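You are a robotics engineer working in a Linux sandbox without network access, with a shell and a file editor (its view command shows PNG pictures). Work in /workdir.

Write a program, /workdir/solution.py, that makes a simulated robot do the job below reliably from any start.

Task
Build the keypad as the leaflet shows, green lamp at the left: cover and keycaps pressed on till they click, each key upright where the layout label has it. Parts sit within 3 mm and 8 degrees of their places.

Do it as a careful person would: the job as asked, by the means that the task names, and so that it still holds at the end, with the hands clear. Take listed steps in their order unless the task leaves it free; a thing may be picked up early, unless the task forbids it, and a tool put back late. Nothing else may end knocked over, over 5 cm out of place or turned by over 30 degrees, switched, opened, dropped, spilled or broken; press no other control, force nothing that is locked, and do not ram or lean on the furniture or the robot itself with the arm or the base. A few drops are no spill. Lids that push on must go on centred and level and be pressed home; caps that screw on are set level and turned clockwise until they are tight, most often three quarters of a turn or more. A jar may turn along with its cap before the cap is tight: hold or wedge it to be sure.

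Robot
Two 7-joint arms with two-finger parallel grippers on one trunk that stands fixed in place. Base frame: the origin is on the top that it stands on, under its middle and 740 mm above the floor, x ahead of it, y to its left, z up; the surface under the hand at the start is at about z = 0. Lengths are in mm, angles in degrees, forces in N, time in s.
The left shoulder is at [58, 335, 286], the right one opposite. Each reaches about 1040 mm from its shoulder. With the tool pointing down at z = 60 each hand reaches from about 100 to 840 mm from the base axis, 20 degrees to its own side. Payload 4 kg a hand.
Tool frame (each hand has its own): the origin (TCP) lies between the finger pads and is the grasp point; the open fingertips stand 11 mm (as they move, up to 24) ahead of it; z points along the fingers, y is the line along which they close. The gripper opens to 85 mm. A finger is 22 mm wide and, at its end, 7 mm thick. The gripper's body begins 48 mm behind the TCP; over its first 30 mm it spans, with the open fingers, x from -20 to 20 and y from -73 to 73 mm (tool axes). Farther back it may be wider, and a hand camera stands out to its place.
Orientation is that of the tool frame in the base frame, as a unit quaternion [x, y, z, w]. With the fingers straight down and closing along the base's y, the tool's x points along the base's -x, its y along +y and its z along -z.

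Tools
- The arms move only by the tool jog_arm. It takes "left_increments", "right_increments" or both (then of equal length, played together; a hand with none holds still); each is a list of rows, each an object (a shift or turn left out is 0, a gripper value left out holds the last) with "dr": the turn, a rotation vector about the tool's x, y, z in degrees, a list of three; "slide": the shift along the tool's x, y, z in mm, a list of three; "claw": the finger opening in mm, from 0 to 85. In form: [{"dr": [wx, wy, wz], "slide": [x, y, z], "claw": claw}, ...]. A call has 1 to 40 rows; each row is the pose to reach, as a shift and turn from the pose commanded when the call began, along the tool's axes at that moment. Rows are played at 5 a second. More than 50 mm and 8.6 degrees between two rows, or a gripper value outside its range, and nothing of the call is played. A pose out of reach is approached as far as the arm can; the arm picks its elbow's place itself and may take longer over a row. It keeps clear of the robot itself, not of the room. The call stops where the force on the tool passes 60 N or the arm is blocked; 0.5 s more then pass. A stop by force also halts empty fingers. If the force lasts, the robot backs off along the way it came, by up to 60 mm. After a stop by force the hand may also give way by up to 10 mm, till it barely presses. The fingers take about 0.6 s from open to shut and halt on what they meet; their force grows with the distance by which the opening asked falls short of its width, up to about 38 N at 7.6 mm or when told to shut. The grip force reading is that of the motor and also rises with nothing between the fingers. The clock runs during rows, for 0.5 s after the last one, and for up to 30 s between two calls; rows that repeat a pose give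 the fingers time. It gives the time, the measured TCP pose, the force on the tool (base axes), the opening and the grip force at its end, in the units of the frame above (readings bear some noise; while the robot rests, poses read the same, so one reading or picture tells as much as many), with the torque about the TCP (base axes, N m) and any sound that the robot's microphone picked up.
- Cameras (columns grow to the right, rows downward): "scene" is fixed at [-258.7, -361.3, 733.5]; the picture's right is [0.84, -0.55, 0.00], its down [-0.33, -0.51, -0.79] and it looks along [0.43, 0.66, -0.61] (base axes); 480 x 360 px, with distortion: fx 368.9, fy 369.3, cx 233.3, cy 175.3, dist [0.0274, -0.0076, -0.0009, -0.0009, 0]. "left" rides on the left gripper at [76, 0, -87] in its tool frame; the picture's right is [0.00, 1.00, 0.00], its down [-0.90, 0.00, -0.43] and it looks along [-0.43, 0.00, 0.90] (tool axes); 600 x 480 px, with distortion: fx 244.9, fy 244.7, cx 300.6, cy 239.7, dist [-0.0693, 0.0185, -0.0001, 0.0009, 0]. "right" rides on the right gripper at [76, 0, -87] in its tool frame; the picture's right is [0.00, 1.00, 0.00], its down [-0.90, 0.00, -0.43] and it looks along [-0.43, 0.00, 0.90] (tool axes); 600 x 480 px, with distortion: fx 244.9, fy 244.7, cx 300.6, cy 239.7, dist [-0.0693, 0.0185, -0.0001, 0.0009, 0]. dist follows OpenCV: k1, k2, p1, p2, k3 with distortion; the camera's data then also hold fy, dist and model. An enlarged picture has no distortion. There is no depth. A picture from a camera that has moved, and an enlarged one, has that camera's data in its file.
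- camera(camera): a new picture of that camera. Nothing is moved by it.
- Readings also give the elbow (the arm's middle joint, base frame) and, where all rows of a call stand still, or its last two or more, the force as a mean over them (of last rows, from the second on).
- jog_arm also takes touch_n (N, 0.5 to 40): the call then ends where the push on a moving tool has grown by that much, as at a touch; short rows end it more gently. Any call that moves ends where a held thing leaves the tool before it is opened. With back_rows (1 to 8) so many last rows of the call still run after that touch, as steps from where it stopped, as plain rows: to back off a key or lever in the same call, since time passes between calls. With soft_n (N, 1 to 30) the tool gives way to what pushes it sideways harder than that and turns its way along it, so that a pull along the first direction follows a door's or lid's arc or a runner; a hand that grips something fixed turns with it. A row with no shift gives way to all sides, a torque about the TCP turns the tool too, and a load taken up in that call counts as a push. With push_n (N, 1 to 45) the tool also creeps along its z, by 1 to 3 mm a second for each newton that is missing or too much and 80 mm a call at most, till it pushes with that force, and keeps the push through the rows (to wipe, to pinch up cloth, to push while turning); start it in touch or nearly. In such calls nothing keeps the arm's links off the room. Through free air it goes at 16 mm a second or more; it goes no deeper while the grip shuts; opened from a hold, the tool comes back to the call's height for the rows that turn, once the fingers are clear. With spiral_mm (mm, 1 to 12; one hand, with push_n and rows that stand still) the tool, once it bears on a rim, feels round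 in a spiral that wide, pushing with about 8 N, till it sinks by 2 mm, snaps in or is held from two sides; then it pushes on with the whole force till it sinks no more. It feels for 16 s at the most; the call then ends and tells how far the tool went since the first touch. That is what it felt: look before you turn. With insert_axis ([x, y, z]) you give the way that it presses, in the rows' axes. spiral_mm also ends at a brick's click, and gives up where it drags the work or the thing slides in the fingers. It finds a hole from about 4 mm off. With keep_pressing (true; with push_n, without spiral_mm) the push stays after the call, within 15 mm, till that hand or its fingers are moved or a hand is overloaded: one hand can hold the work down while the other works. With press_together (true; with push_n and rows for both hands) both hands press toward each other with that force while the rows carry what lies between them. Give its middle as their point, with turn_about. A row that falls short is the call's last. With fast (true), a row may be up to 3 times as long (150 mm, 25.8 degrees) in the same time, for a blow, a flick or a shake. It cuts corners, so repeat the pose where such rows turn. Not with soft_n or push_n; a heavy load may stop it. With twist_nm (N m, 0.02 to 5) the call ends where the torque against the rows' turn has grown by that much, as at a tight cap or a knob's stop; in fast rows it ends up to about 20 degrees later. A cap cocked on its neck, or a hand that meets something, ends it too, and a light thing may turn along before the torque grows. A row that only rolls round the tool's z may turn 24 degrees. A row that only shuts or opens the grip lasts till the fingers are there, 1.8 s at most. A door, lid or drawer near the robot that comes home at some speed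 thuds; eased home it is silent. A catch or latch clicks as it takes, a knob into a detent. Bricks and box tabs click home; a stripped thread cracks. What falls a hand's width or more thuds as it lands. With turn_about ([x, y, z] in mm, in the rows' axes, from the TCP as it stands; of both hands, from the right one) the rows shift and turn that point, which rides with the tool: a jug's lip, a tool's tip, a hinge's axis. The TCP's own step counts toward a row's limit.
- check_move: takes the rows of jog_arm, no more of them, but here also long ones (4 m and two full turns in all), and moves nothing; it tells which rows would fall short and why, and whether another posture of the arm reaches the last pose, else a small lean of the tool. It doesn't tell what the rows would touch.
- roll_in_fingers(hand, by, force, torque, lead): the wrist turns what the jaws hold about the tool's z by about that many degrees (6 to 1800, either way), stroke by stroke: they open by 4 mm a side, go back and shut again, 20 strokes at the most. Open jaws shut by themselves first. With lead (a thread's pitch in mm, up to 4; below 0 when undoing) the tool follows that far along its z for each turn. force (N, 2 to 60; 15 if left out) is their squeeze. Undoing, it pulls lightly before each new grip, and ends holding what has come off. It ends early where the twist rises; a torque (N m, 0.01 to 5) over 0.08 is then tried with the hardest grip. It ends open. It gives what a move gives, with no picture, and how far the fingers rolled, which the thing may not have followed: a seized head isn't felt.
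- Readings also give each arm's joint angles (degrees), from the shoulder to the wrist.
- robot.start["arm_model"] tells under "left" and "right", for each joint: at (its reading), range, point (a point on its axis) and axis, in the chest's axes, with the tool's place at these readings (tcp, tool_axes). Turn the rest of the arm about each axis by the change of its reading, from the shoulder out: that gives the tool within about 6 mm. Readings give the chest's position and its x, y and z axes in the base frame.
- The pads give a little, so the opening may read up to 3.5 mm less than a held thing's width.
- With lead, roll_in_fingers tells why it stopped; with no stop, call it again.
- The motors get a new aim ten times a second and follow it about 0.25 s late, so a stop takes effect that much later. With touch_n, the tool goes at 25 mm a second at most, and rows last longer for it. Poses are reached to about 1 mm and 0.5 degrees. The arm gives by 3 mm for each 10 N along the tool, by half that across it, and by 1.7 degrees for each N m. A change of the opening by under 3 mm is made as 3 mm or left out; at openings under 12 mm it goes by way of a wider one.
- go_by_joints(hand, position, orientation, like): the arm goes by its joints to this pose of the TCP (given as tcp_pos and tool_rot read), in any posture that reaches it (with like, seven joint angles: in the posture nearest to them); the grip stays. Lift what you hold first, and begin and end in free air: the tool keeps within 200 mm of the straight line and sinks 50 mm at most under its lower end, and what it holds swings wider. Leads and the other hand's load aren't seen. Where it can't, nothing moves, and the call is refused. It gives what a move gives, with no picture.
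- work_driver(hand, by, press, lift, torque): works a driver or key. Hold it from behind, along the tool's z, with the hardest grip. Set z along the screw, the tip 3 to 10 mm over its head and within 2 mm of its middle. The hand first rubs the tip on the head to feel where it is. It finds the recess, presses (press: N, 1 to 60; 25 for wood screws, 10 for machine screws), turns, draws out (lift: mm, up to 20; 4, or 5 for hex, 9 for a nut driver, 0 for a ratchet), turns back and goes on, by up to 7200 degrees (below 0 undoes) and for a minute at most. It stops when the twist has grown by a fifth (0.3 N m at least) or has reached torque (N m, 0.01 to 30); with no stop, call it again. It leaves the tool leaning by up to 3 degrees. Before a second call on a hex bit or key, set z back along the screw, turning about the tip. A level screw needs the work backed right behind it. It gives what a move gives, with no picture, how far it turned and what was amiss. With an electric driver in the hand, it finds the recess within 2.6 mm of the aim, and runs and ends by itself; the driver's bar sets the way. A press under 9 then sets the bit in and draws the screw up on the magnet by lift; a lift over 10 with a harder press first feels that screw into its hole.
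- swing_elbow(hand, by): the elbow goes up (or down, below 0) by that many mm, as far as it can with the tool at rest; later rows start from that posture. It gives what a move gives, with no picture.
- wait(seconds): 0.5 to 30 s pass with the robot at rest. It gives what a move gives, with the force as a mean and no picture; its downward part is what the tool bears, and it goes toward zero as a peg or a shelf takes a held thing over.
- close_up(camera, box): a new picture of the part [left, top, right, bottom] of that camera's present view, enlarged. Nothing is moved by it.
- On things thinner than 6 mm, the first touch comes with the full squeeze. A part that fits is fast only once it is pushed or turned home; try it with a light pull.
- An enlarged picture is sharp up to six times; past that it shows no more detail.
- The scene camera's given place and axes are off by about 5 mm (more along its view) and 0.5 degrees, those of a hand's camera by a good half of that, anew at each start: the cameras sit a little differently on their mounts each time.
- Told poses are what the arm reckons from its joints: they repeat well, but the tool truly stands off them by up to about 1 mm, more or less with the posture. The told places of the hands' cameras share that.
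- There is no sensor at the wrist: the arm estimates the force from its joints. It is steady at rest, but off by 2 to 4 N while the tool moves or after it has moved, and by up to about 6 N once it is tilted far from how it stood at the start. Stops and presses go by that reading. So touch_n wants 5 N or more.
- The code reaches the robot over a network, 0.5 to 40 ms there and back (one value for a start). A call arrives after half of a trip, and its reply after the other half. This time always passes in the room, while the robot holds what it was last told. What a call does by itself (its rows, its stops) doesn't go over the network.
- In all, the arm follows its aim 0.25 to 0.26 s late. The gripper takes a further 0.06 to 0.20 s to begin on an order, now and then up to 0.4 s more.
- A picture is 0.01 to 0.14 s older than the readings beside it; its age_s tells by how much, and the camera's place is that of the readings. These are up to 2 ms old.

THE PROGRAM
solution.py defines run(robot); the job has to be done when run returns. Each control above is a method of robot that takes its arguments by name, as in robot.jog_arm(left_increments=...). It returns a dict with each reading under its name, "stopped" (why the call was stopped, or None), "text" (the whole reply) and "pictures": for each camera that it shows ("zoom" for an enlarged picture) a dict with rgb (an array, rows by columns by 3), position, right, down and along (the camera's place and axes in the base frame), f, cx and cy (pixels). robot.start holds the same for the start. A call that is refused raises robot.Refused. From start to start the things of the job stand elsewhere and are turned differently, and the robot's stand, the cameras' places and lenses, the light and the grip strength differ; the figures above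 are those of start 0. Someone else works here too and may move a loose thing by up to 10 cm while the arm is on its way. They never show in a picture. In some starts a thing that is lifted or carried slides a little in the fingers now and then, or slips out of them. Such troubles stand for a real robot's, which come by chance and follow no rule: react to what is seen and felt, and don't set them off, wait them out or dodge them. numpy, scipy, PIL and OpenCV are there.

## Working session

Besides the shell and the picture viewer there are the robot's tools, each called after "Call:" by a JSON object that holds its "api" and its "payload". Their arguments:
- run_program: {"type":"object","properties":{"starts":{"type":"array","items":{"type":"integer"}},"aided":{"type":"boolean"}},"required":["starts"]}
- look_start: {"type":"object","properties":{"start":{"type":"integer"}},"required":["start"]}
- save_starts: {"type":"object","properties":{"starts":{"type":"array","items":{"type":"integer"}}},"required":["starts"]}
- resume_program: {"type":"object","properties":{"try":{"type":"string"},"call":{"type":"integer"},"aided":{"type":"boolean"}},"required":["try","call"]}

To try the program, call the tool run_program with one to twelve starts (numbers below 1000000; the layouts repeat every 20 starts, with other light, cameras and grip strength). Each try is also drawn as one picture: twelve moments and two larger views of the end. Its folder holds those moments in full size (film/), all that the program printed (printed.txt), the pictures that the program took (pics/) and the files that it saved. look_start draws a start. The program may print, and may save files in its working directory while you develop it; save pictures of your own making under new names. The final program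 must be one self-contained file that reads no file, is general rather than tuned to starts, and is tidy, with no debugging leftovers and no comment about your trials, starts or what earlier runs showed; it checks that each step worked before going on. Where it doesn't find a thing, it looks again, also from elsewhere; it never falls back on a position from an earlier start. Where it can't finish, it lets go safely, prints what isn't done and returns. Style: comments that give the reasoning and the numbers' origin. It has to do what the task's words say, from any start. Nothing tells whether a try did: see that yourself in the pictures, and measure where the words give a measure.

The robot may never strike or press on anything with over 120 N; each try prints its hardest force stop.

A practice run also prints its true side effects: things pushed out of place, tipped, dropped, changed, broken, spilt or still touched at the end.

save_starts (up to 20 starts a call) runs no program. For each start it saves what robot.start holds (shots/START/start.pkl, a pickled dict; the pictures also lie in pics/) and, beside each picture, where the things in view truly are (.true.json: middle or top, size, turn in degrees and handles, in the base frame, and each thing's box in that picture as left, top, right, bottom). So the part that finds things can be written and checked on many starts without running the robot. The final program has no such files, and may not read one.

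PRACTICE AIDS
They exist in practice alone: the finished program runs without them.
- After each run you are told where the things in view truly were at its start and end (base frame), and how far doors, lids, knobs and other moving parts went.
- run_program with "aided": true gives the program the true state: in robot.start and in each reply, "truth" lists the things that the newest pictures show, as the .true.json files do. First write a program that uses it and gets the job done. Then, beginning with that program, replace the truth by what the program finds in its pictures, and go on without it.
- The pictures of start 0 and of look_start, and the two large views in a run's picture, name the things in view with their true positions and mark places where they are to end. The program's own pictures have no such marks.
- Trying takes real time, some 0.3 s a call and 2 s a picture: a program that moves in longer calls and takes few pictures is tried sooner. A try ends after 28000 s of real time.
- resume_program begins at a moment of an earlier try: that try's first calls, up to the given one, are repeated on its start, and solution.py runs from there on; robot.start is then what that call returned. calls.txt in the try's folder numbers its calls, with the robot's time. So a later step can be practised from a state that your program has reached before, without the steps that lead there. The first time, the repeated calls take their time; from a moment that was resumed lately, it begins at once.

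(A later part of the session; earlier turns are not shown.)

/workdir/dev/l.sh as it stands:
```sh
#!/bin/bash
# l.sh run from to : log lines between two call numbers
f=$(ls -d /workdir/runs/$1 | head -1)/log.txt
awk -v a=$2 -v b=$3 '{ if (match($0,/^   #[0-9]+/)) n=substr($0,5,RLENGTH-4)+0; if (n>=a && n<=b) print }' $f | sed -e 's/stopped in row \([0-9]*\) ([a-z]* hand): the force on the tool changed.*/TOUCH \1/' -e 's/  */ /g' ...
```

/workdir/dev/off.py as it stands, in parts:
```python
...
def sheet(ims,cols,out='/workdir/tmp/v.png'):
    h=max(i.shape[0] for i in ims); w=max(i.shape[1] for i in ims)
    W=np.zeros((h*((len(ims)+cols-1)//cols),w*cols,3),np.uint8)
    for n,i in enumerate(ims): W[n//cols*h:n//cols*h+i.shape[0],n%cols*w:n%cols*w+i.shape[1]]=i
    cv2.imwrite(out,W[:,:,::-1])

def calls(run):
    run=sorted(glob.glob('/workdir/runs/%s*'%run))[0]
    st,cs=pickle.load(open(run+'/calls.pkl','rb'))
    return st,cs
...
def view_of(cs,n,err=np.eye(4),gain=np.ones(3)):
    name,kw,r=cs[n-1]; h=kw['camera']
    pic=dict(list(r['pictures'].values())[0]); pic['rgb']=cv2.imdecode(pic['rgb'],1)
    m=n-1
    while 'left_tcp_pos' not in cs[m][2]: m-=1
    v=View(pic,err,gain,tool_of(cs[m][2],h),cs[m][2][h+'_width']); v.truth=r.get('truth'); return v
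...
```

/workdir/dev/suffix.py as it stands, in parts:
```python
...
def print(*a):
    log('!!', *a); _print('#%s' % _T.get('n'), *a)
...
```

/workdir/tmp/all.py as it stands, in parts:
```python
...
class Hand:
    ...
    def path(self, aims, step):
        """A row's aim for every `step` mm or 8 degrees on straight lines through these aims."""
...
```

Call:
{"api": "run_program", "payload": {"starts": [76,66,87,89,63,60,58,51,52,53,55,59], "aided": true}}

```text
start 76: the program ran to its end; ended at 768 s after 471 calls; force stops 0; side effects: none; picture: runs/075_start76/film.png
truly, at the start (base frame, mm): keypad back plate middle [111.0, 77.0, 7.0], turned 84.0 degrees; keypad circuit sheet middle [432.0, 80.0, 28.0], turned -91.0 degrees; rubber dome sheet middle [350.0, 84.0, 31.0], turned -89.0 degrees; keypad cover middle [439.0, -219.0, 8.0], turned -87.0 degrees; keycap middle [219.0, -571.0, 12.0], turned -103.0 degrees; keycap middle [172.0, -562.0, 12.0], turned -97.0 degrees; keycap middle [269.0, -581.0, 12.0], turned -100.0 degrees; keycap middle [192.0, -461.0, 12.0], turned -105.0 degrees; keycap middle [315.0, -593.0, 12.0], turned -100.0 degrees; keycap middle [288.0, -485.0, 12.0], turned -97.0 degrees; keycap middle [277.0, -533.0, 12.0], turned -99.0 degrees; keycap middle [182.0, -509.0, 12.0], turned -103.0 degrees; keycap middle [251.0, -423.0, 12.0], turned -98.0 degrees; keycap middle [348.0, -444.0, 12.0], turned -99.0 degrees; keycap middle [231.0, -522.0, 12.0], turned -106.0 degrees; keycap middle [204.0, -413.0, 12.0], turned -102.0 degrees
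truly, at the end (base frame, mm): keypad back plate middle [326.0, -218.0, 19.0], turned -90.0 degrees; keypad circuit sheet middle [325.0, -212.0, 20.0], turned -90.0 degrees; rubber dome sheet middle [326.0, -211.0, 24.0], turned -90.0 degrees; keypad cover middle [326.0, -212.0, 28.0], turned -90.0 degrees; keycap middle [339.0, -118.0, 38.0], turned -91.0 degrees; keycap middle [339.0, -145.0, 38.0], turned -90.0 degrees; keycap middle [339.0, -172.0, 38.0], turned -90.0 degrees; keycap middle [339.0, -199.0, 38.0], turned -90.0 degrees; keycap middle [339.0, -226.0, 38.0], turned -90.0 degrees; keycap middle [339.0, -253.0, 38.0], turned -89.0 degrees; keycap middle [339.0, -280.0, 38.0], turned -92.0 degrees; keycap middle [339.0, -307.0, 38.0], turned -90.0 degrees; keycap middle [312.0, -117.0, 38.0], turned -89.0 degrees; keycap middle [312.0, -144.0, 38.0], turned -90.0 degrees; keycap middle [312.0, -171.0, 38.0], turned -90.0 degrees; keycap middle [312.0, -198.0, 38.0], turned -92.0 degrees
#285 key 7 of the far row: the keycap is not seen where it was; trying again
#468 The keypad is built.
calls 471 real s 949

start 66: the program ran to its end; ended at 746 s after 466 calls; force stops 0; side effects: none; picture: runs/075_start66/film.png
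truly, at the start (base frame, mm): keypad back plate middle [148.0, 652.0, 7.0], turned 175.0 degrees; keypad circuit sheet middle [432.0, 680.0, 28.0], turned -91.0 degrees; rubber dome sheet middle [350.0, 684.0, 31.0], turned -89.0 degrees; keypad cover middle [425.0, 340.0, 8.0], turned -93.0 degrees; keycap middle [202.0, -15.0, 12.0], turned -89.0 degrees; keycap middle [155.0, -18.0, 12.0], turned -83.0 degrees; keycap middle [253.0, -13.0, 12.0], turned -86.0 degrees; keycap middle [150.0, 86.0, 12.0], turned -91.0 degrees; keycap middle [301.0, -13.0, 12.0], turned -86.0 degrees; keycap middle [249.0, 85.0, 12.0], turned -83.0 degrees; keycap middle [250.0, 35.0, 12.0], turned -85.0 degrees; keycap middle [152.0, 36.0, 12.0], turned -89.0 degrees; keycap middle [198.0, 137.0, 12.0], turned -84.0 degrees; keycap middle [297.0, 139.0, 12.0], turned -85.0 degrees; keycap middle [203.0, 36.0, 12.0], turned -92.0 degrees; keycap middle [150.0, 135.0, 12.0], turned -88.0 degrees
truly, at the end (base frame, mm): keypad back plate middle [326.0, 381.0, 19.0], turned -90.0 degrees; keypad cover middle [326.0, 387.0, 28.0], turned -90.0 degrees; keycap middle [339.0, 482.0, 38.0], turned -88.0 degrees; keycap middle [339.0, 455.0, 38.0], turned -90.0 degrees; keycap middle [339.0, 428.0, 38.0], turned -90.0 degrees; keycap middle [339.0, 401.0, 38.0], turned -90.0 degrees; keycap middle [339.0, 374.0, 38.0], turned -90.0 degrees; keycap middle [339.0, 347.0, 38.0], turned -91.0 degrees; keycap middle [339.0, 320.0, 38.0], turned -90.0 degrees; keycap middle [339.0, 293.0, 38.0], turned -90.0 degrees; keycap middle [312.0, 482.0, 38.0], turned -89.0 degrees; keycap middle [312.0, 455.0, 38.0], turned -89.0 degrees; keycap middle [312.0, 428.0, 38.0], turned -91.0 degrees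; keycap middle [312.0, 401.0, 38.0], turned -91.0 degrees; keycap middle [312.0, 374.0, 38.0], turned -90.0 degrees; keycap middle [312.0, 347.0, 38.0], turned -90.0 degrees
#462 The keypad is built.
calls 466 real s 958

start 87: the program ran to its end; ended at 730 s after 483 calls; force stops 0; side effects: none; picture: runs/075_start87/film.png
truly, at the start (base frame, mm): keypad back plate middle [56.0, 166.0, 7.0], turned -164.0 degrees; keypad circuit sheet middle [382.0, 230.0, 28.0], turned -91.0 degrees; rubber dome sheet middle [300.0, 234.0, 31.0], turned -89.0 degrees; keypad cover middle [391.0, -66.0, 8.0], turned -90.0 degrees; keycap middle [221.0, -420.0, 12.0], turned -90.0 degrees; keycap middle [174.0, -422.0, 12.0], turned -84.0 degrees; keycap middle [272.0, -418.0, 12.0], turned -87.0 degrees; keycap middle [171.0, -318.0, 12.0], turned -92.0 degrees; keycap middle [321.0, -420.0, 12.0], turned -87.0 degrees; keycap middle [270.0, -320.0, 12.0], turned -84.0 degrees; keycap middle [270.0, -370.0, 12.0], turned -86.0 degrees; keycap middle [172.0, -368.0, 12.0], turned -90.0 degrees; keycap middle [220.0, -268.0, 12.0], turned -85.0 degrees; keycap middle [319.0, -267.0, 12.0], turned -86.0 degrees; keycap middle [223.0, -369.0, 12.0], turned -93.0 degrees; keycap middle [172.0, -270.0, 12.0], turned -89.0 degrees
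truly, at the end (base frame, mm): keypad back plate middle [274.0, -68.0, 19.0], turned -90.0 degrees; keypad circuit sheet middle [274.0, -62.0, 20.0], turned -90.0 degrees; rubber dome sheet middle [275.0, -61.0, 24.0], turned -90.0 degrees; keypad cover middle [274.0, -62.0, 28.0], turned -90.0 degrees; keycap middle [288.0, 33.0, 38.0], turned -90.0 degrees; keycap middle [288.0, 6.0, 38.0], turned -88.0 degrees; keycap middle [288.0, -21.0, 38.0], turned -89.0 degrees; keycap middle [288.0, -48.0, 38.0], turned -88.0 degrees; keycap middle [288.0, -75.0, 38.0], turned -90.0 degrees; keycap middle [288.0, -102.0, 38.0], turned -91.0 degrees; keycap middle [288.0, -129.0, 38.0], turned -90.0 degrees; keycap middle [288.0, -156.0, 38.0], turned -90.0 degrees; keycap middle [261.0, 33.0, 38.0], turned -90.0 degrees; keycap middle [261.0, 6.0, 38.0], turned -90.0 degrees; keycap middle [261.0, -21.0, 38.0], turned -89.0 degrees; keycap middle [261.0, -48.0, 38.0], turned -89.0 degrees
#479 The keypad is built.
calls 483 real s 850

start 89: the program ran to its end; ended at 757 s after 491 calls; force stops 0; side effects: none; picture: runs/075_start89/film.png
truly, at the start (base frame, mm): keypad back plate middle [39.0, 657.0, 7.0], turned 96.0 degrees; keypad circuit sheet middle [379.0, 835.0, 28.0], turned -90.0 degrees; rubber dome sheet middle [300.0, 834.0, 31.0], turned -89.0 degrees; keypad cover middle [387.0, 543.0, 8.0], turned -81.0 degrees; keycap middle [247.0, 180.0, 12.0], turned -93.0 degrees; keycap middle [200.0, 180.0, 12.0], turned -88.0 degrees; keycap middle [298.0, 179.0, 12.0], turned -90.0 degrees; keycap middle [203.0, 284.0, 12.0], turned -96.0 degrees; keycap middle [347.0, 175.0, 12.0], turned -90.0 degrees; keycap middle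 [301.0, 277.0, 12.0], turned -87.0 degrees; keycap middle [299.0, 227.0, 12.0], turned -89.0 degrees; keycap middle [201.0, 234.0, 12.0], turned -93.0 degrees; keycap middle [254.0, 331.0, 12.0], turned -88.0 degrees; keycap middle [353.0, 327.0, 12.0], turned -90.0 degrees; keycap middle [252.0, 230.0, 12.0], turned -96.0 degrees; keycap middle [206.0, 333.0, 12.0], turned -92.0 degrees
truly, at the end (base frame, mm): keypad back plate middle [276.0, 531.0, 19.0], turned -90.0 degrees; keypad cover middle [276.0, 537.0, 28.0], turned -90.0 degrees; keycap middle [289.0, 632.0, 38.0], turned -90.0 degrees; keycap middle [289.0, 605.0, 38.0], turned -92.0 degrees; keycap middle [289.0, 578.0, 38.0], turned -89.0 degrees; keycap middle [289.0, 551.0, 38.0], turned -90.0 degrees; keycap middle [289.0, 524.0, 38.0], turned -90.0 degrees; keycap middle [289.0, 497.0, 38.0], turned -89.0 degrees; keycap middle [289.0, 470.0, 38.0], turned -90.0 degrees; keycap middle [289.0, 443.0, 38.0], turned -91.0 degrees; keycap middle [262.0, 632.0, 38.0], turned -89.0 degrees; keycap middle [262.0, 605.0, 38.0], turned -90.0 degrees; keycap middle [262.0, 578.0, 38.0], turned -91.0 degrees; keycap middle [262.0, 551.0, 38.0], turned -90.0 degrees; keycap middle [262.0, 524.0, 38.0], turned -89.0 degrees; keycap middle [262.0, 497.0, 38.0], turned -90.0 degrees
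#186 key 2 of the far row: the keycap is not seen where it was; trying again
#489 The keypad is built.
calls 491 real s 931

start 63: the program ran to its end; ended at 753 s after 465 calls; force stops 0; side effects: none; picture: runs/075_start63/film.png
truly, at the start (base frame, mm): keypad back plate middle [173.0, 596.0, 7.0], turned -65.0 degrees; keypad circuit sheet middle [436.0, 583.0, 28.0], turned -94.0 degrees; rubber dome sheet middle [350.0, 585.0, 31.0], turned -89.0 degrees; keypad cover middle [438.0, 273.0, 8.0], turned -93.0 degrees; keycap middle [285.0, -82.0, 12.0], turned -83.0 degrees; keycap middle [238.0, -90.0, 12.0], turned -77.0 degrees; keycap middle [335.0, -74.0, 12.0], turned -79.0 degrees; keycap middle [222.0, 12.0, 12.0], turned -85.0 degrees; keycap middle [383.0, -69.0, 12.0], turned -79.0 degrees; keycap middle [321.0, 23.0, 12.0], turned -76.0 degrees; keycap middle [327.0, -27.0, 12.0], turned -79.0 degrees; keycap middle [229.0, -37.0, 12.0], turned -83.0 degrees; keycap middle [264.0, 68.0, 12.0], turned -78.0 degrees; keycap middle [362.0, 82.0, 12.0], turned -79.0 degrees; keycap middle [280.0, -32.0, 12.0], turned -86.0 degrees; keycap middle [216.0, 61.0, 12.0], turned -82.0 degrees
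truly, at the end (base frame, mm): keypad back plate middle [325.0, 281.0, 19.0], turned -90.0 degrees; keypad cover middle [325.0, 287.0, 28.0], turned -90.0 degrees; keycap middle [338.0, 382.0, 38.0], turned -90.0 degrees; keycap middle [338.0, 355.0, 38.0], turned -91.0 degrees; keycap middle [338.0, 328.0, 38.0], turned -90.0 degrees; keycap middle [338.0, 301.0, 38.0], turned -92.0 degrees; keycap middle [338.0, 274.0, 38.0], turned -91.0 degrees; keycap middle [338.0, 247.0, 38.0], turned -90.0 degrees; keycap middle [338.0, 220.0, 38.0], turned -91.0 degrees; keycap middle [338.0, 193.0, 38.0], turned -91.0 degrees; keycap middle [311.0, 382.0, 38.0], turned -89.0 degrees; keycap middle [311.0, 355.0, 38.0], turned -91.0 degrees; keycap middle [311.0, 328.0, 38.0], turned -90.0 degrees; keycap middle [311.0, 301.0, 38.0], turned -90.0 degrees; keycap middle [311.0, 274.0, 38.0], turned -90.0 degrees; keycap middle [311.0, 247.0, 38.0], turned -91.0 degrees
#461 The keypad is built.
calls 465 real s 973

start 60: the program ran to its end; ended at 897 s after 553 calls; force stops 0; side effects: none; picture: runs/075_start60/film.png
truly, at the start (base frame, mm): keypad back plate middle [38.0, 636.0, 7.0], turned 105.0 degrees; keypad circuit sheet middle [382.0, 630.0, 28.0], turned -91.0 degrees; rubber dome sheet middle [300.0, 634.0, 31.0], turned -89.0 degrees; keypad cover middle [384.0, 339.0, 8.0], turned -89.0 degrees; keycap middle [263.0, -65.0, 12.0], turned -99.0 degrees; keycap middle [216.0, -59.0, 12.0], turned -93.0 degrees; keycap middle [314.0, -71.0, 12.0], turned -96.0 degrees; keycap middle [229.0, 44.0, 12.0], turned -101.0 degrees; keycap middle [361.0, -80.0, 12.0], turned -96.0 degrees; keycap middle [326.0, 26.0, 12.0],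 turned -93.0 degrees; keycap middle [319.0, -23.0, 12.0], turned -95.0 degrees; keycap middle [222.0, -6.0, 12.0], turned -99.0 degrees; keycap middle [285.0, 86.0, 12.0], turned -94.0 degrees; keycap middle [383.0, 71.0, 12.0], turned -95.0 degrees; keycap middle [272.0, -15.0, 12.0], turned -102.0 degrees; keycap middle [237.0, 92.0, 12.0], turned -98.0 degrees
truly, at the end (base frame, mm): keypad back plate middle [276.0, 332.0, 19.0], turned -90.0 degrees; keypad circuit sheet middle [275.0, 338.0, 20.0], turned -90.0 degrees; rubber dome sheet middle [276.0, 338.0, 24.0], turned -90.0 degrees; keypad cover middle [276.0, 338.0, 28.0], turned -90.0 degrees; keycap middle [289.0, 432.0, 38.0], turned -91.0 degrees; keycap middle [289.0, 405.0, 38.0], turned -91.0 degrees; keycap middle [289.0, 378.0, 38.0], turned -90.0 degrees; keycap middle [289.0, 351.0, 38.0], turned -90.0 degrees; keycap middle [289.0, 324.0, 38.0], turned -89.0 degrees; keycap middle [289.0, 297.0, 38.0], turned -92.0 degrees; keycap middle [289.0, 270.0, 38.0], turned -92.0 degrees; keycap middle [290.0, 243.0, 38.0], turned -91.0 degrees; keycap middle [262.0, 432.0, 38.0], turned -91.0 degrees; keycap middle [262.0, 405.0, 38.0], turned -91.0 degrees; keycap middle [262.0, 378.0, 38.0], turned -89.0 degrees; keycap middle [262.0, 351.0, 38.0], turned -90.0 degrees
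#525 key 8 of the near row: the keycap is not seen where it was; trying again
#549 The keypad is built.
calls 553 real s 1093

start 58: the program ran to its end; ended at 732 s after 476 calls; force stops 0; side effects: none; picture: runs/075_start58/film.png
truly, at the start (base frame, mm): keypad back plate middle [70.0, 626.0, 7.0], turned -116.0 degrees; keypad circuit sheet middle [432.0, 680.0, 28.0], turned -91.0 degrees; rubber dome sheet middle [350.0, 684.0, 31.0], turned -89.0 degrees; keypad cover middle [431.0, 390.0, 8.0], turned -88.0 degrees; keycap middle [198.0, 20.0, 12.0], turned -111.0 degrees; keycap middle [153.0, 34.0, 12.0], turned -105.0 degrees; keycap middle [246.0, 4.0, 12.0], turned -107.0 degrees; keycap middle [186.0, 132.0, 12.0], turned -113.0 degrees; keycap middle [291.0, -14.0, 12.0], turned -107.0 degrees; keycap middle [278.0, 96.0, 12.0], turned -104.0 degrees; keycap middle [261.0, 50.0, 12.0], turned -107.0 degrees; keycap middle [169.0, 86.0, 12.0], turned -110.0 degrees; keycap middle [249.0, 163.0, 12.0], turned -105.0 degrees; keycap middle [342.0, 129.0, 12.0], turned -107.0 degrees; keycap middle [217.0, 67.0, 12.0], turned -113.0 degrees; keycap middle [204.0, 178.0, 12.0], turned -109.0 degrees
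truly, at the end (base frame, mm): keypad back plate middle [325.0, 382.0, 19.0], turned -90.0 degrees; keypad cover middle [325.0, 388.0, 28.0], turned -90.0 degrees; keycap middle [339.0, 482.0, 38.0], turned -89.0 degrees; keycap middle [339.0, 455.0, 38.0], turned -90.0 degrees; keycap middle [339.0, 428.0, 38.0], turned -90.0 degrees; keycap middle [339.0, 401.0, 38.0], turned -90.0 degrees; keycap middle [339.0, 374.0, 38.0], turned -89.0 degrees; keycap middle [338.0, 347.0, 38.0], turned -90.0 degrees; keycap middle [338.0, 320.0, 38.0], turned -90.0 degrees; keycap middle [338.0, 293.0, 38.0], turned -91.0 degrees; keycap middle [312.0, 482.0, 38.0], turned -90.0 degrees; keycap middle [312.0, 455.0, 38.0], turned -90.0 degrees; keycap middle [312.0, 428.0, 38.0], turned -90.0 degrees; keycap middle [312.0, 401.0, 38.0], turned -90.0 degrees; keycap middle [312.0, 374.0, 38.0], turned -90.0 degrees; keycap middle [311.0, 347.0, 38.0], turned -91.0 degrees
#241 key 5 of the far row: the keycap is not seen where it was; trying again
#473 The keypad is built.
calls 476 real s 876

start 51: the program ran to its end; ended at 681 s after 420 calls; force stops 0; side effects: none; picture: runs/075_start51/film.png
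truly, at the start (base frame, mm): keypad back plate middle [143.0, 724.0, 7.0], turned -89.0 degrees; keypad circuit sheet middle [432.0, 630.0, 28.0], turned -91.0 degrees; rubber dome sheet middle [350.0, 635.0, 31.0], turned -89.0 degrees; keypad cover middle [442.0, 340.0, 8.0], turned -96.0 degrees; keycap middle [303.0, -54.0, 12.0], turned -71.0 degrees; keycap middle [259.0, -71.0, 12.0], turned -66.0 degrees; keycap middle [351.0, -36.0, 12.0], turned -68.0 degrees; keycap middle [223.0, 26.0, 12.0], turned -74.0 degrees; keycap middle [397.0, -21.0, 12.0], turned -68.0 degrees; keycap middle [317.0, 56.0, 12.0], turned -65.0 degrees; keycap middle [333.0, 9.0, 12.0], turned -67.0 degrees; keycap middle [239.0, -21.0, 12.0], turned -71.0 degrees; keycap middle [252.0, 89.0, 12.0], turned -66.0 degrees; keycap middle [346.0, 122.0, 12.0], turned -68.0 degrees; keycap middle [288.0, -5.0, 12.0], turned -74.0 degrees; keycap middle [207.0, 73.0, 12.0], turned -70.0 degrees
truly, at the end (base frame, mm): keypad back plate middle [401.0, 438.0, 19.0], turned -135.0 degrees; keypad cover middle [407.0, 441.0, 28.0], turned -135.0 degrees; keycap middle [484.0, 498.0, 29.0], turned -135.0 degrees; keycap middle [465.0, 479.0, 31.0], turned -135.0 degrees; keycap middle [446.0, 460.0, 32.0], turned -135.0 degrees; keycap middle [427.0, 441.0, 34.0], turned -135.0 degrees; keycap middle [408.0, 421.0, 36.0], turned -137.0 degrees; keycap middle [389.0, 402.0, 37.0], turned -134.0 degrees; keycap middle [370.0, 383.0, 39.0], turned -133.0 degrees; keycap middle [351.0, 364.0, 41.0], turned -135.0 degrees; keycap middle [466.0, 517.0, 33.0], turned -134.0 degrees; keycap middle [447.0, 498.0, 35.0], turned -134.0 degrees; keycap middle [428.0, 479.0, 37.0], turned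 -135.0 degrees; keycap middle [409.0, 460.0, 38.0], turned -135.0 degrees; keycap middle [364.0, 75.0, 12.0], turned -77.0 degrees; keycap middle [269.0, 39.0, 12.0], turned -65.0 degrees
#105 laying and pressing the cover: the cover is not seen in the fingers; trying again
#393 key 4 of the near row: the keycap is not seen on its stem; trying again
#397 key 4 of the near row: the left arm fell short of its aim; trying again
#399 key 4 of the near row: the left arm fell short of its aim; trying again
#402 key 4 of the near row: the left arm fell short of its aim; trying again
#404 key 4 of the near row: the left arm fell short of its aim; trying again
#407 key 4 of the near row: the left arm fell short of its aim; trying again
#409 key 4 of the near row: the left arm fell short of its aim; trying again
#412 key 4 of the near row: the left arm fell short of its aim; trying again
#414 key 4 of the near row: the left arm fell short of its aim; trying again
#416 key 4 of the near row: the left arm fell short of its aim; trying again
#417 Stopped: key 4 of the near row did not work in 10 tries. Not done: key 4 of the near row, and all that follows it.
calls 420 real s 884

start 52: the program ran to its end; ended at 764 s after 500 calls; force stops 0; side effects: none; picture: runs/075_start52/film.png
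truly, at the start (base frame, mm): keypad back plate middle [144.0, 544.0, 7.0], turned 153.0 degrees; keypad circuit sheet middle [432.0, 580.0, 28.0], turned -91.0 degrees; rubber dome sheet middle [350.0, 584.0, 31.0], turned -89.0 degrees; keypad cover middle [432.0, 371.0, 8.0], turned -87.0 degrees; keycap middle [216.0, -109.0, 12.0], turned -93.0 degrees; keycap middle [169.0, -109.0, 12.0], turned -87.0 degrees; keycap middle [267.0, -110.0, 12.0], turned -89.0 degrees; keycap middle [171.0, -6.0, 12.0], turned -95.0 degrees; keycap middle [316.0, -113.0, 12.0], turned -89.0 degrees; keycap middle [269.0, -12.0, 12.0], turned -86.0 degrees; keycap middle [267.0, -62.0, 12.0], turned -89.0 degrees; keycap middle [169.0, -55.0, 12.0], turned -93.0 degrees; keycap middle [221.0, 42.0, 12.0], turned -87.0 degrees; keycap middle [321.0, 39.0, 12.0], turned -89.0 degrees; keycap middle [220.0, -59.0, 12.0], turned -95.0 degrees; keycap middle [173.0, 43.0, 12.0], turned -92.0 degrees
truly, at the end (base frame, mm): keypad back plate middle [325.0, 282.0, 19.0], turned -90.0 degrees; keypad cover middle [325.0, 288.0, 28.0], turned -90.0 degrees; keycap middle [339.0, 382.0, 38.0], turned -91.0 degrees; keycap middle [339.0, 355.0, 38.0], turned -88.0 degrees; keycap middle [339.0, 328.0, 38.0], turned -91.0 degrees; keycap middle [339.0, 301.0, 38.0], turned -91.0 degrees; keycap middle [339.0, 274.0, 38.0], turned -88.0 degrees; keycap middle [339.0, 247.0, 38.0], turned -89.0 degrees; keycap middle [339.0, 220.0, 38.0], turned -91.0 degrees; keycap middle [338.0, 193.0, 38.0], turned -90.0 degrees; keycap middle [312.0, 382.0, 38.0], turned -90.0 degrees; keycap middle [312.0, 355.0, 38.0], turned -90.0 degrees; keycap middle [312.0, 328.0, 38.0], turned -91.0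 degrees; keycap middle [312.0, 301.0, 38.0], turned -90.0 degrees; keycap middle [312.0, 274.0, 38.0], turned -89.0 degrees; keycap middle [312.0, 247.0, 38.0], turned -91.0 degrees
#48 laying the back plate: stopped in row 6 (left hand): the held thing left the tool; the commanded pose is now the measured one; trying again
#131 laying and pressing the cover: stopped in row 4 (left hand): the held thing left the tool; the commanded pose is now the measured one; trying again
#198 key 2 of the far row: the keycap is not seen where it was; trying again
#496 The keypad is built.
calls 500 real s 950

start 53: the program ran to its end; ended at 797 s after 502 calls; force stops 0; side effects: none; picture: runs/075_start53/film.png
truly, at the start (base frame, mm): keypad circuit sheet middle [432.0, 380.0, 28.0], turned -91.0 degrees; rubber dome sheet middle [350.0, 385.0, 31.0], turned -89.0 degrees; keypad cover middle [435.0, 73.0, 8.0], turned -93.0 degrees; keycap middle [270.0, -299.0, 12.0], turned -101.0 degrees; keycap middle [223.0, -293.0, 12.0], turned -95.0 degrees; keycap middle [320.0, -307.0, 12.0], turned -97.0 degrees; keycap middle [239.0, -190.0, 12.0], turned -103.0 degrees; keycap middle [368.0, -317.0, 12.0], turned -97.0 degrees; keycap middle [336.0, -210.0, 12.0], turned -94.0 degrees; keycap middle [327.0, -259.0, 12.0], turned -97.0 degrees; keycap middle [231.0, -239.0, 12.0], turned -101.0 degrees; keycap middle [296.0, -150.0, 12.0], turned -96.0 degrees; keycap middle [394.0, -167.0, 12.0], turned -97.0 degrees; keycap middle [281.0, -250.0, 12.0], turned -103.0 degrees; keycap middle [249.0, -142.0, 12.0], turned -100.0 degrees; keycap middle [386.0, -217.0, 12.0], turned -107.0 degrees
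truly, at the end (base frame, mm): keypad back plate middle [324.0, 82.0, 19.0], turned -90.0 degrees; keypad circuit sheet middle [325.0, 88.0, 20.0], turned -90.0 degrees; rubber dome sheet middle [324.0, 89.0, 24.0], turned -90.0 degrees; keypad cover middle [324.0, 88.0, 28.0], turned -90.0 degrees; keycap middle [339.0, 183.0, 38.0], turned -89.0 degrees; keycap middle [338.0, 156.0, 38.0], turned -95.0 degrees; keycap middle [338.0, 129.0, 38.0], turned -90.0 degrees; keycap middle [338.0, 102.0, 38.0], turned -91.0 degrees; keycap middle [338.0, 75.0, 38.0], turned -90.0 degrees; keycap middle [338.0, 48.0, 38.0], turned -92.0 degrees; keycap middle [338.0, 21.0, 38.0], turned -91.0 degrees; keycap middle [337.0, -6.0, 38.0], turned -95.0 degrees; keycap middle [312.0, 183.0, 38.0], turned -90.0 degrees; keycap middle [311.0, 156.0, 38.0], turned -90.0 degrees; keycap middle [311.0, 129.0, 38.0], turned -91.0 degrees; keycap middle [311.0, 102.0, 38.0], turned -89.0 degrees
#279 key 6 of the far row: the keycap is not seen where it was; trying again
#499 The keypad is built.
calls 502 real s 1030

start 55: the program ran to its end; ended at 488 s after 255 calls; force stops 0; side effects: none; picture: runs/075_start55/film.png
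truly, at the start (base frame, mm): keypad back plate middle [89.0, 547.0, 7.0], turned 20.0 degrees; keypad circuit sheet middle [432.0, 580.0, 28.0], turned -91.0 degrees; rubber dome sheet middle [350.0, 585.0, 31.0], turned -89.0 degrees; keypad cover middle [432.0, 374.0, 8.0], turned -72.0 degrees; keycap middle [234.0, -87.0, 12.0], turned -101.0 degrees; keycap middle [187.0, -80.0, 12.0], turned -95.0 degrees; keycap middle [284.0, -95.0, 12.0], turned -97.0 degrees; keycap middle [203.0, 22.0, 12.0], turned -103.0 degrees; keycap middle [331.0, -105.0, 12.0], turned -97.0 degrees; keycap middle [300.0, 2.0, 12.0], turned -94.0 degrees; keycap middle [290.0, -47.0, 12.0], turned -97.0 degrees; keycap middle [194.0, -27.0, 12.0], turned -101.0 degrees; keycap middle [260.0, 62.0, 12.0], turned -96.0 degrees; keycap middle [358.0, 45.0, 12.0], turned -97.0 degrees; keycap middle [244.0, -38.0, 12.0], turned -104.0 degrees; keycap middle [213.0, 70.0, 12.0], turned -100.0 degrees
truly, at the end (base frame, mm): keypad back plate middle [497.0, 238.0, 7.0], turned -89.0 degrees; keypad cover middle [497.0, 244.0, 16.0], turned -89.0 degrees; keycap middle [509.0, 339.0, 26.0], turned -89.0 degrees; keycap middle [509.0, 312.0, 26.0], turned -89.0 degrees; keycap middle [284.0, -95.0, 12.0], turned -97.0 degrees; keycap middle [203.0, 22.0, 12.0], turned -103.0 degrees; keycap middle [331.0, -105.0, 12.0], turned -97.0 degrees; keycap middle [300.0, 2.0, 12.0], turned -94.0 degrees; keycap middle [290.0, -47.0, 12.0], turned -97.0 degrees; keycap middle [194.0, -27.0, 12.0], turned -101.0 degrees; keycap middle [260.0, 62.0, 12.0], turned -96.0 degrees; keycap middle [358.0, 45.0, 12.0], turned -97.0 degrees; keycap middle [244.0, -38.0, 12.0], turned -104.0 degrees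; keycap middle [213.0, 70.0, 12.0], turned -100.0 degrees; keycap middle [349.0, -5.0, 12.0], turned -107.0 degrees; keycap middle [250.0, 10.0, 12.0], turned -95.0 degrees
#240 key 2 of the far row: the keycap is not seen on its stem; trying again
#241 key 2 of the far row: no hand can reach the keycap and its place; trying again
#242 key 2 of the far row: no hand can reach the keycap and its place; trying again
#243 key 2 of the far row: no hand can reach the keycap and its place; trying again
#244 key 2 of the far row: no hand can reach the keycap and its place; trying again
#245 key 2 of the far row: no hand can reach the keycap and its place; trying again
#246 key 2 of the far row: no hand can reach the keycap and its place; trying again
#247 key 2 of the far row: no hand can reach the keycap and its place; trying again
#248 key 2 of the far row: no hand can reach the keycap and its place; trying again
#249 key 2 of the far row: no hand can reach the keycap and its place; trying again
#250 Stopped: key 2 of the far row did not work in 10 tries. Not done: key 2 of the far row, and all that follows it.
calls 255 real s 912

start 59: the program ran to its end; ended at 685 s after 436 calls; force stops 0; side effects: none; picture: runs/075_start59/film.png
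truly, at the start (base frame, mm): keypad back plate middle [236.0, 504.0, 7.0], turned -55.0 degrees; keypad circuit sheet middle [432.0, 530.0, 28.0], turned -91.0 degrees; rubber dome sheet middle [350.0, 534.0, 31.0], turned -89.0 degrees; keypad cover middle [442.0, 264.0, 8.0], turned 96.0 degrees; keycap middle [244.0, -158.0, 12.0], turned -93.0 degrees; keycap middle [197.0, -157.0, 12.0], turned -88.0 degrees; keycap middle [295.0, -159.0, 12.0], turned -90.0 degrees; keycap middle [200.0, -53.0, 12.0], turned -96.0 degrees; keycap middle [344.0, -163.0, 12.0], turned -90.0 degrees; keycap middle [299.0, -61.0, 12.0], turned -87.0 degrees; keycap middle [296.0, -111.0, 12.0], turned -90.0 degrees; keycap middle [198.0, -103.0, 12.0], turned -93.0 degrees; keycap middle [251.0, -6.0, 12.0], turned -88.0 degrees; keycap middle [350.0, -11.0, 12.0], turned -90.0 degrees; keycap middle [249.0, -107.0, 12.0], turned -96.0 degrees; keycap middle [203.0, -4.0, 12.0], turned -92.0 degrees
truly, at the end (base frame, mm): keypad back plate middle [325.0, 232.0, 19.0], turned -90.0 degrees; keypad cover middle [325.0, 238.0, 28.0], turned -90.0 degrees; keycap middle [339.0, 332.0, 38.0], turned -89.0 degrees; keycap middle [339.0, 305.0, 38.0], turned -89.0 degrees; keycap middle [339.0, 278.0, 38.0], turned -89.0 degrees; keycap middle [339.0, 251.0, 38.0], turned -90.0 degrees; keycap middle [339.0, 224.0, 38.0], turned -90.0 degrees; keycap middle [339.0, 197.0, 38.0], turned -91.0 degrees; keycap middle [339.0, 170.0, 38.0], turned -90.0 degrees; keycap middle [339.0, 143.0, 38.0], turned -90.0 degrees; keycap middle [312.0, 333.0, 38.0], turned -89.0 degrees; keycap middle [312.0, 306.0, 38.0], turned -90.0 degrees; keycap middle [312.0, 279.0, 38.0], turned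 -90.0 degrees; keycap middle [312.0, 252.0, 38.0], turned -90.0 degrees; keycap middle [312.0, 225.0, 38.0], turned -89.0 degrees; keycap middle [312.0, 198.0, 38.0], turned -90.0 degrees
#433 The keypad is built.
calls 436 real s 844
```

```bash
cd /workdir && cat > dev/s.sh <<'E'
#!/bin/bash
/workdir/dev/l.sh "$1" $2 $3 400 | grep -v "swing_elbow\|^ keys" | sed -e 's/ j \[[^]]*\]//' -e "s/('vs guess', array(/vs /" -e 's/; the commanded pose is now the measured one//' | cut -c1-${4:-200}
E
chmod +x dev/s.sh; n=$(grep -A1 '^== key 2 of the far' runs/075_start55/log.txt | tail -1 | sed 's/ *#\([0-9]*\).*/\1/'); dev/s.sh 075_start55 $n $((n+22)); echo ......; n=$(grep -A1 '^== key 4 of the near' runs/075_start51/log.txt | tail -1 | sed 's/ *#\([0-9]*\).*/\1/'); dev/s.sh 075_start51 $n $((n+22))
```

```text
 #165 t=257.2 l 14 [ 188.9 -81.1 57.2 -184.25 -11.6 ] F [-0.9, 2.2, -0.4] w 31.9 0.0 
 #166 close_up [237, 202, 350, 293]
 read 1 0.95 other 0.75 [186.28 -80.55 4. -94.39 0. 0. ] vs guess [0.82 1.23 0.25] [([187.0, -80.0, 12.0], -95.0, 0, [4.0, 19.0])]
 #167 t=259.8 l 9 [ 189.7 -79.9 36. -184.86 -12.07] F [-0.4, 1.5, 0.3] w 31.9 0.1 
 #168 t=260.9 l 2 [ 189.7 -79.9 36.1 -184.86 -12.07] F [-0.3, 1.6, 0.7] w 16.7 41.9 
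 #169 t=262.4 l 5 [ 189.3 -80.6 48.1 -184.86 -12.07] F [0.6, 0.8, -0.7] w 16.7 41.8 
 #170 t=265.8 l 14 [ 338.7 355.9 72. -180.25 -12.05] F [-0.1, 1.8, -0.4] w 16.7 42.0 
 #171 close_up [236, 219, 358, 317]
 read 1 0.80 other 0.62 [335.5 356.08 39.9 -88.37 0.21 -0.04] vs guess [-0.05 0.14 1.88] [([335.0, 356.0, 47.0], -89.0, 0, [40.0, 55.0])]
 #172 t=266.9 l 2 [ 341.1 354.4 70.5 -180.2 -12.29] F [-0.3, 1.7, 0.4] w 16.7 42.1 
 #173 t=267.9 l 2 [ 340.9 354.7 71.6 -180.8 -11.59] F [0.6, 1.2, 0.7] w 16.7 41.2 
 #174 t=268.8 l 2 [ 341.1 354.6 71.5 -180.25 -12.05] F [0.2, 1.3, 0.6] w 16.7 41.6 
 #175 t=269.8 l 2 [ 341.1 354.7 71.5 -180.19 -12.29] F [-0.3, 1.3, -0.2] w 16.7 41.8 
 #176 t=273.1 l 12 [ 341.2 354.9 66. -180.19 -12.29] F [-0.4, 2.0, 0.1] w 16.7 41.8 TOUCH 12
 #177 t=289.6 l 2 [ 344.3 352.9 62.9 -180.24 -14.25] F [-0.8, 2.7, 0.3] w 16.7 42.5 the left tool went since the first touch: [2.4, -1.9, -1.2] | heard: snap | stopped in row 2 (left hand): it sank an
 #178 t=290.8 l 2 [ 343.9 351.4 62.7 -180.34 -14.26] F [-0.5, -1.3, -0.6] w 21.6 0.1 
 #179 t=292.3 l 5 [ 343.9 352.9 80.5 -180.27 -14.14] F [-0.8, 1.1, -2.2] w 22.4 0.0 
 #180 close_up [237, 206, 352, 298]
 read 1 0.47 other 0.60 [338.83 351.62 30.5 -93.52 0. 0. ] vs guess [ 3.09 1.35 -3.1 ] [([340.0, 357.0, 56.0], -90.0, 3, [48.0, 64.0])]
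 #181 t=294.1 l 6 [ 275.8 287.7 99. -179.99 -3.21] F [0.6, 1.0, -1.9] w 85.1 0.1 
 #182 close_up [60, 0, 534, 378]
 read 1 0.29 other 0.52 [333.55 353.71 30.5 -80.92 0. 0. ] vs guess [ 1.04 -3.94 9.5 ] [([277.0, 350.0, 86.0], -89.0, 11, [76.0, 95.0])]
 #183 t=297.4 l 13 [ 322. 293.1 114.6 -266.2 -2.99] F [0.2, 0.2, -1.3] w 85.1 0.0 
 #184 t=300.4 l 12 [ 364. 297.7 127.2 -345.17 -2.55] F [0.0, 0.4, -0.8] w 85.1 0.1 
 #186 close_up [105, 8, 488, 314]
 read 1 0.30 other 0.34 [339.24 358.52 30.5 -93.13 0. 0. ] vs guess [-3.81 1.71 -2.71] [([372.0, 265.0, 115.0], 105.0, 10, [106.0, 124.0])]
 #187 t=304.9 l 12 [ 344.6 292.6 132.4 -269.81 -15.37] F [0.5, 1.0, -1.5] w 85.1 0.0 
......
 #364 t=579.2 l 11 [ 209.5 73.3 57.3 -162.33 -12.04] F [-1.6, -1.3, -1.4] w 32.0 0.0 
 #365 close_up [247, 190, 371, 289]
 read 11 0.94 other 0.84 [207.79 72.59 4. -71.24 0. 0. ] vs guess [-0.01 0.46 0.79] [([207.0, 73.0, 12.0], -70.0, 0, [4.0, 19.0])]
 #366 t=581.8 l 9 [ 210.3 73.8 35.9 -160.97 -11.95] F [-0.4, -1.4, -1.2] w 32.0 0.1 
 #367 t=583.1 l 2 [ 210.3 73.8 36. -160.97 -11.95] F [-0.3, -1.4, -0.8] w 16.8 36.8 
 #368 t=584.6 l 5 [ 210.7 73.4 47.9 -160.97 -11.95] F [0.1, -1.3, -1.2] w 16.8 36.6 
 #369 t=587.1 l 10 [ 314. 351.9 73.8 -179.78 -12.17] F [-0.8, -1.0, -1.4] w 16.8 36.8 
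 #370 close_up [245, 211, 377, 316]
 read 11 0.80 other 0.70 [310.83 351.72 41.81 -89.21 0.14 -0.17] vs guess [ 0.25 -0.28 0.57] [([311.0, 352.0, 49.0], -90.0, 1, [42.0, 57.0])]
 #371 t=588.3 l 2 [ 313.7 350.8 70.5 -179.78 -12.17] F [-0.6, -1.2, -1.4] w 16.8 37.0 
 #372 t=589.2 l 2 [ 314.3 351.8 71.6 -179.76 -11.71] F [-0.9, -1.4, -2.0] w 16.8 36.7 
 #373 t=590.1 l 2 [ 314.4 352. 70.5 -179.78 -12.17] F [-1.0, -0.6, -1.8] w 16.8 36.7 
 #374 t=591.0 l 2 [ 315.3 351.4 71.4 -179.78 -12.06] F [-0.5, -0.1, -1.9] w 16.8 36.6 
 #375 t=594.0 l 12 [ 314.7 351.5 65.6 -179.65 -11.82] F [-0.3, -1.5, -0.4] w 16.8 36.9 TOUCH 12
 #376 t=601.9 l 2 [ 315.3 349.6 62.6 -180.11 -12.4 ] F [-1.4, -1.8, -1.0] w 16.8 36.8 the left tool went since the first touch: [0.2, -1.9, -1.6] | heard: snap | stopped in row 2 (left hand): it sank 
 #377 t=603.0 l 2 [ 315. 347.7 62.6 -180.1 -12.4] F [-1.1, -6.2, -0.3] w 21.6 0.2 
 #378 t=604.5 l 5 [ 315.9 349.2 80.7 -179.99 -12.4 ] F [-1.1, -1.5, -4.4] w 22.3 0.1 
 #379 close_up [244, 196, 370, 296]
 read 11 0.27 other 0.45 [310.49 347.55 30.5 -93.6 0. 0. ] vs guess [ 3.83 -0.69 -3.83] [([313.0, 353.0, 55.0], -90.0, 2, [47.0, 63.0])]
 #380 t=606.1 l 5 [ 275.9 338.1 98.2 -179.99 -3.21] F [-1.7, -1.1, -4.7] w 85.1 0.1 
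 #381 close_up [42, 0, 576, 427]
 read 11 0.17 other 0.54 [310.2 352.28 30.5 -79.36 0. 0. ] vs guess [-0.9 -0.97 10.41] [([304.0, 346.0, 89.0], -92.0, 8, [81.0, 98.0])]
 #382 t=609.1 l 12 [ 333.8 357.7 132.3 -100.95 -3.32] F [-0.6, -0.6, -4.7] w 85.1 0.0 
 #383 t=611.8 l 11 [385.4 374.4 164.1 -30.15 -2.78] F [-1.5, -0.1, -3.5] w 85.1 0.1 
 #385 close_up [74, 2, 413, 274]
 read 11 0.17 other 0.45 [313.34 348.07 30.5 -99.79 0. 0. ] vs guess [ 3.32 2.15 -10.03] [([330.0, 335.0, 154.0], 60.0, 9, [145.0, 163.0])]
```

```bash
cd /workdir && python3 - <<'E'
import sys; sys.path.insert(0,'/workdir/dev')
from off import *
ims=[]
for r,ns in (('075_start55',(171,180,182)),('075_start51',(370,379,381))):
    st,cs=calls(r)
    ims+=[np.clip(view_of(cs,n).rgb,0,255).astype(np.uint8) for n in ns]
    for n in range(ns[0]+5,ns[1]+1):
        t=cs[n-1][2].get('truth') or []
        p=np.array(cs[ns[0]+4][2]['left_tcp_pos'])
        print(n,[(x['name'][-5:],x['centre'],x['yaw'],x['tilt']) for x in t if np.linalg.norm(np.array(x['centre'][:2])-p[:2])<33 or 'cover' in x['name']])
    print(cs[ns[0]+5][2]['text'][-420:])
sheet(ims,3)
E
```

```text
176 [('cover', [324.0, 288.0, 28.0], -90.0, 0), ('eycap', [338.0, 382.0, 38.0], -90.0, 0), ('eycap', [338.0, 355.0, 41.0], -90.0, 1)]
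177 [('cover', [326.0, 287.0, 28.0], -90.0, 1), ('eycap', [339.0, 381.0, 38.0], -90.0, 1), ('eycap', [340.0, 354.0, 38.0], -90.0, 3)]
178 [('cover', [326.0, 288.0, 29.0], -90.0, 0), ('eycap', [339.0, 383.0, 38.0], -89.0, 1), ('eycap', [340.0, 355.0, 38.0], -90.0, 2)]
179 [('cover', [326.0, 290.0, 45.0], -90.0, 1), ('eycap', [339.0, 385.0, 56.0], -89.0, 0), ('eycap', [340.0, 357.0, 56.0], -90.0, 3)]
180 [('cover', [326.0, 290.0, 45.0], -90.0, 1), ('eycap', [339.0, 385.0, 56.0], -89.0, 0), ('eycap', [340.0, 357.0, 56.0], -90.0, 3)]
, 88.5, -4.4, 75.4, 75.4]
right_elbow: [116.0, -439.2, 689.1]
left joints allow a turn about the tool's z of: [250.0, -260.0]
the left tool went since the first touch: [2.4, -1.9, -1.2]
chest position: [0.0, 0.1, 285.7]
chest axes: [[1.0, 0.0, 0.0], [0.0, 1.0, 0.0], [0.0, 0.0, 1.0]]
heard: snap
stopped in row 2 (left hand): it sank and bears again, or is held from two sides; the commanded pose is now the measured one
375 [('plate', [326.0, 332.0, 19.0], -90.0, 0), ('sheet', [325.0, 338.0, 20.0], -90.0, 0), ('sheet', [326.0, 339.0, 24.0], -90.0, 0), ('cover', [326.0, 338.0, 28.0], -90.0, 0), ('eycap', [339.0, 352.0, 38.0], -90.0, 0), ('eycap', [312.0, 379.0, 38.0], -90.0, 0), ('eycap', [312.0, 351.0, 41.0], -90.0, 1)]
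376 [('plate', [325.0, 331.0, 19.0], -90.0, 0), ('sheet', [325.0, 338.0, 20.0], -90.0, 0), ('sheet', [326.0, 338.0, 24.0], -90.0, 0), ('cover', [325.0, 337.0, 28.0], -90.0, 0), ('eycap', [339.0, 351.0, 38.0], -90.0, 0), ('eycap', [312.0, 378.0, 38.0], -90.0, 0), ('eycap', [312.0, 350.0, 38.0], -90.0, 3)]
377 [('plate', [325.0, 332.0, 19.0], -90.0, 0), ('sheet', [325.0, 339.0, 21.0], -90.0, 0), ('sheet', [326.0, 339.0, 24.0], -90.0, 0), ('cover', [325.0, 338.0, 28.0], -90.0, 0), ('eycap', [339.0, 352.0, 38.0], -90.0, 0), ('eycap', [312.0, 379.0, 38.0], -90.0, 1), ('eycap', [312.0, 351.0, 38.0], -90.0, 3)]
378 [('plate', [326.0, 334.0, 37.0], -90.0, 1), ('sheet', [325.0, 341.0, 38.0], -90.0, 1), ('sheet', [326.0, 341.0, 41.0], -90.0, 1), ('cover', [326.0, 340.0, 45.0], -89.0, 1), ('eycap', [339.0, 354.0, 55.0], -89.0, 1), ('eycap', [312.0, 381.0, 55.0], -90.0, 1), ('eycap', [313.0, 353.0, 55.0], -90.0, 2)]
379 [('plate', [326.0, 334.0, 37.0], -90.0, 1), ('sheet', [325.0, 341.0, 38.0], -90.0, 1), ('sheet', [326.0, 341.0, 41.0], -90.0, 1), ('cover', [326.0, 340.0, 45.0], -89.0, 1), ('eycap', [339.0, 354.0, 55.0], -89.0, 1), ('eycap', [312.0, 381.0, 55.0], -90.0, 1), ('eycap', [313.0, 353.0, 55.0], -90.0, 2)]
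88.6, -5.5, 75.6, 76.4]
right_elbow: [121.9, -435.9, 688.0]
left joints allow a turn about the tool's z of: [260.0, -270.0]
the left tool went since the first touch: [0.2, -1.9, -1.6]
chest position: [-0.0, -0.0, 285.8]
chest axes: [[1.0, 0.0, 0.0], [0.0, 1.0, 0.0], [0.0, 0.0, 1.0]]
heard: snap
stopped in row 2 (left hand): it sank and bears again, or is held from two sides; the commanded pose is now the measured one
```

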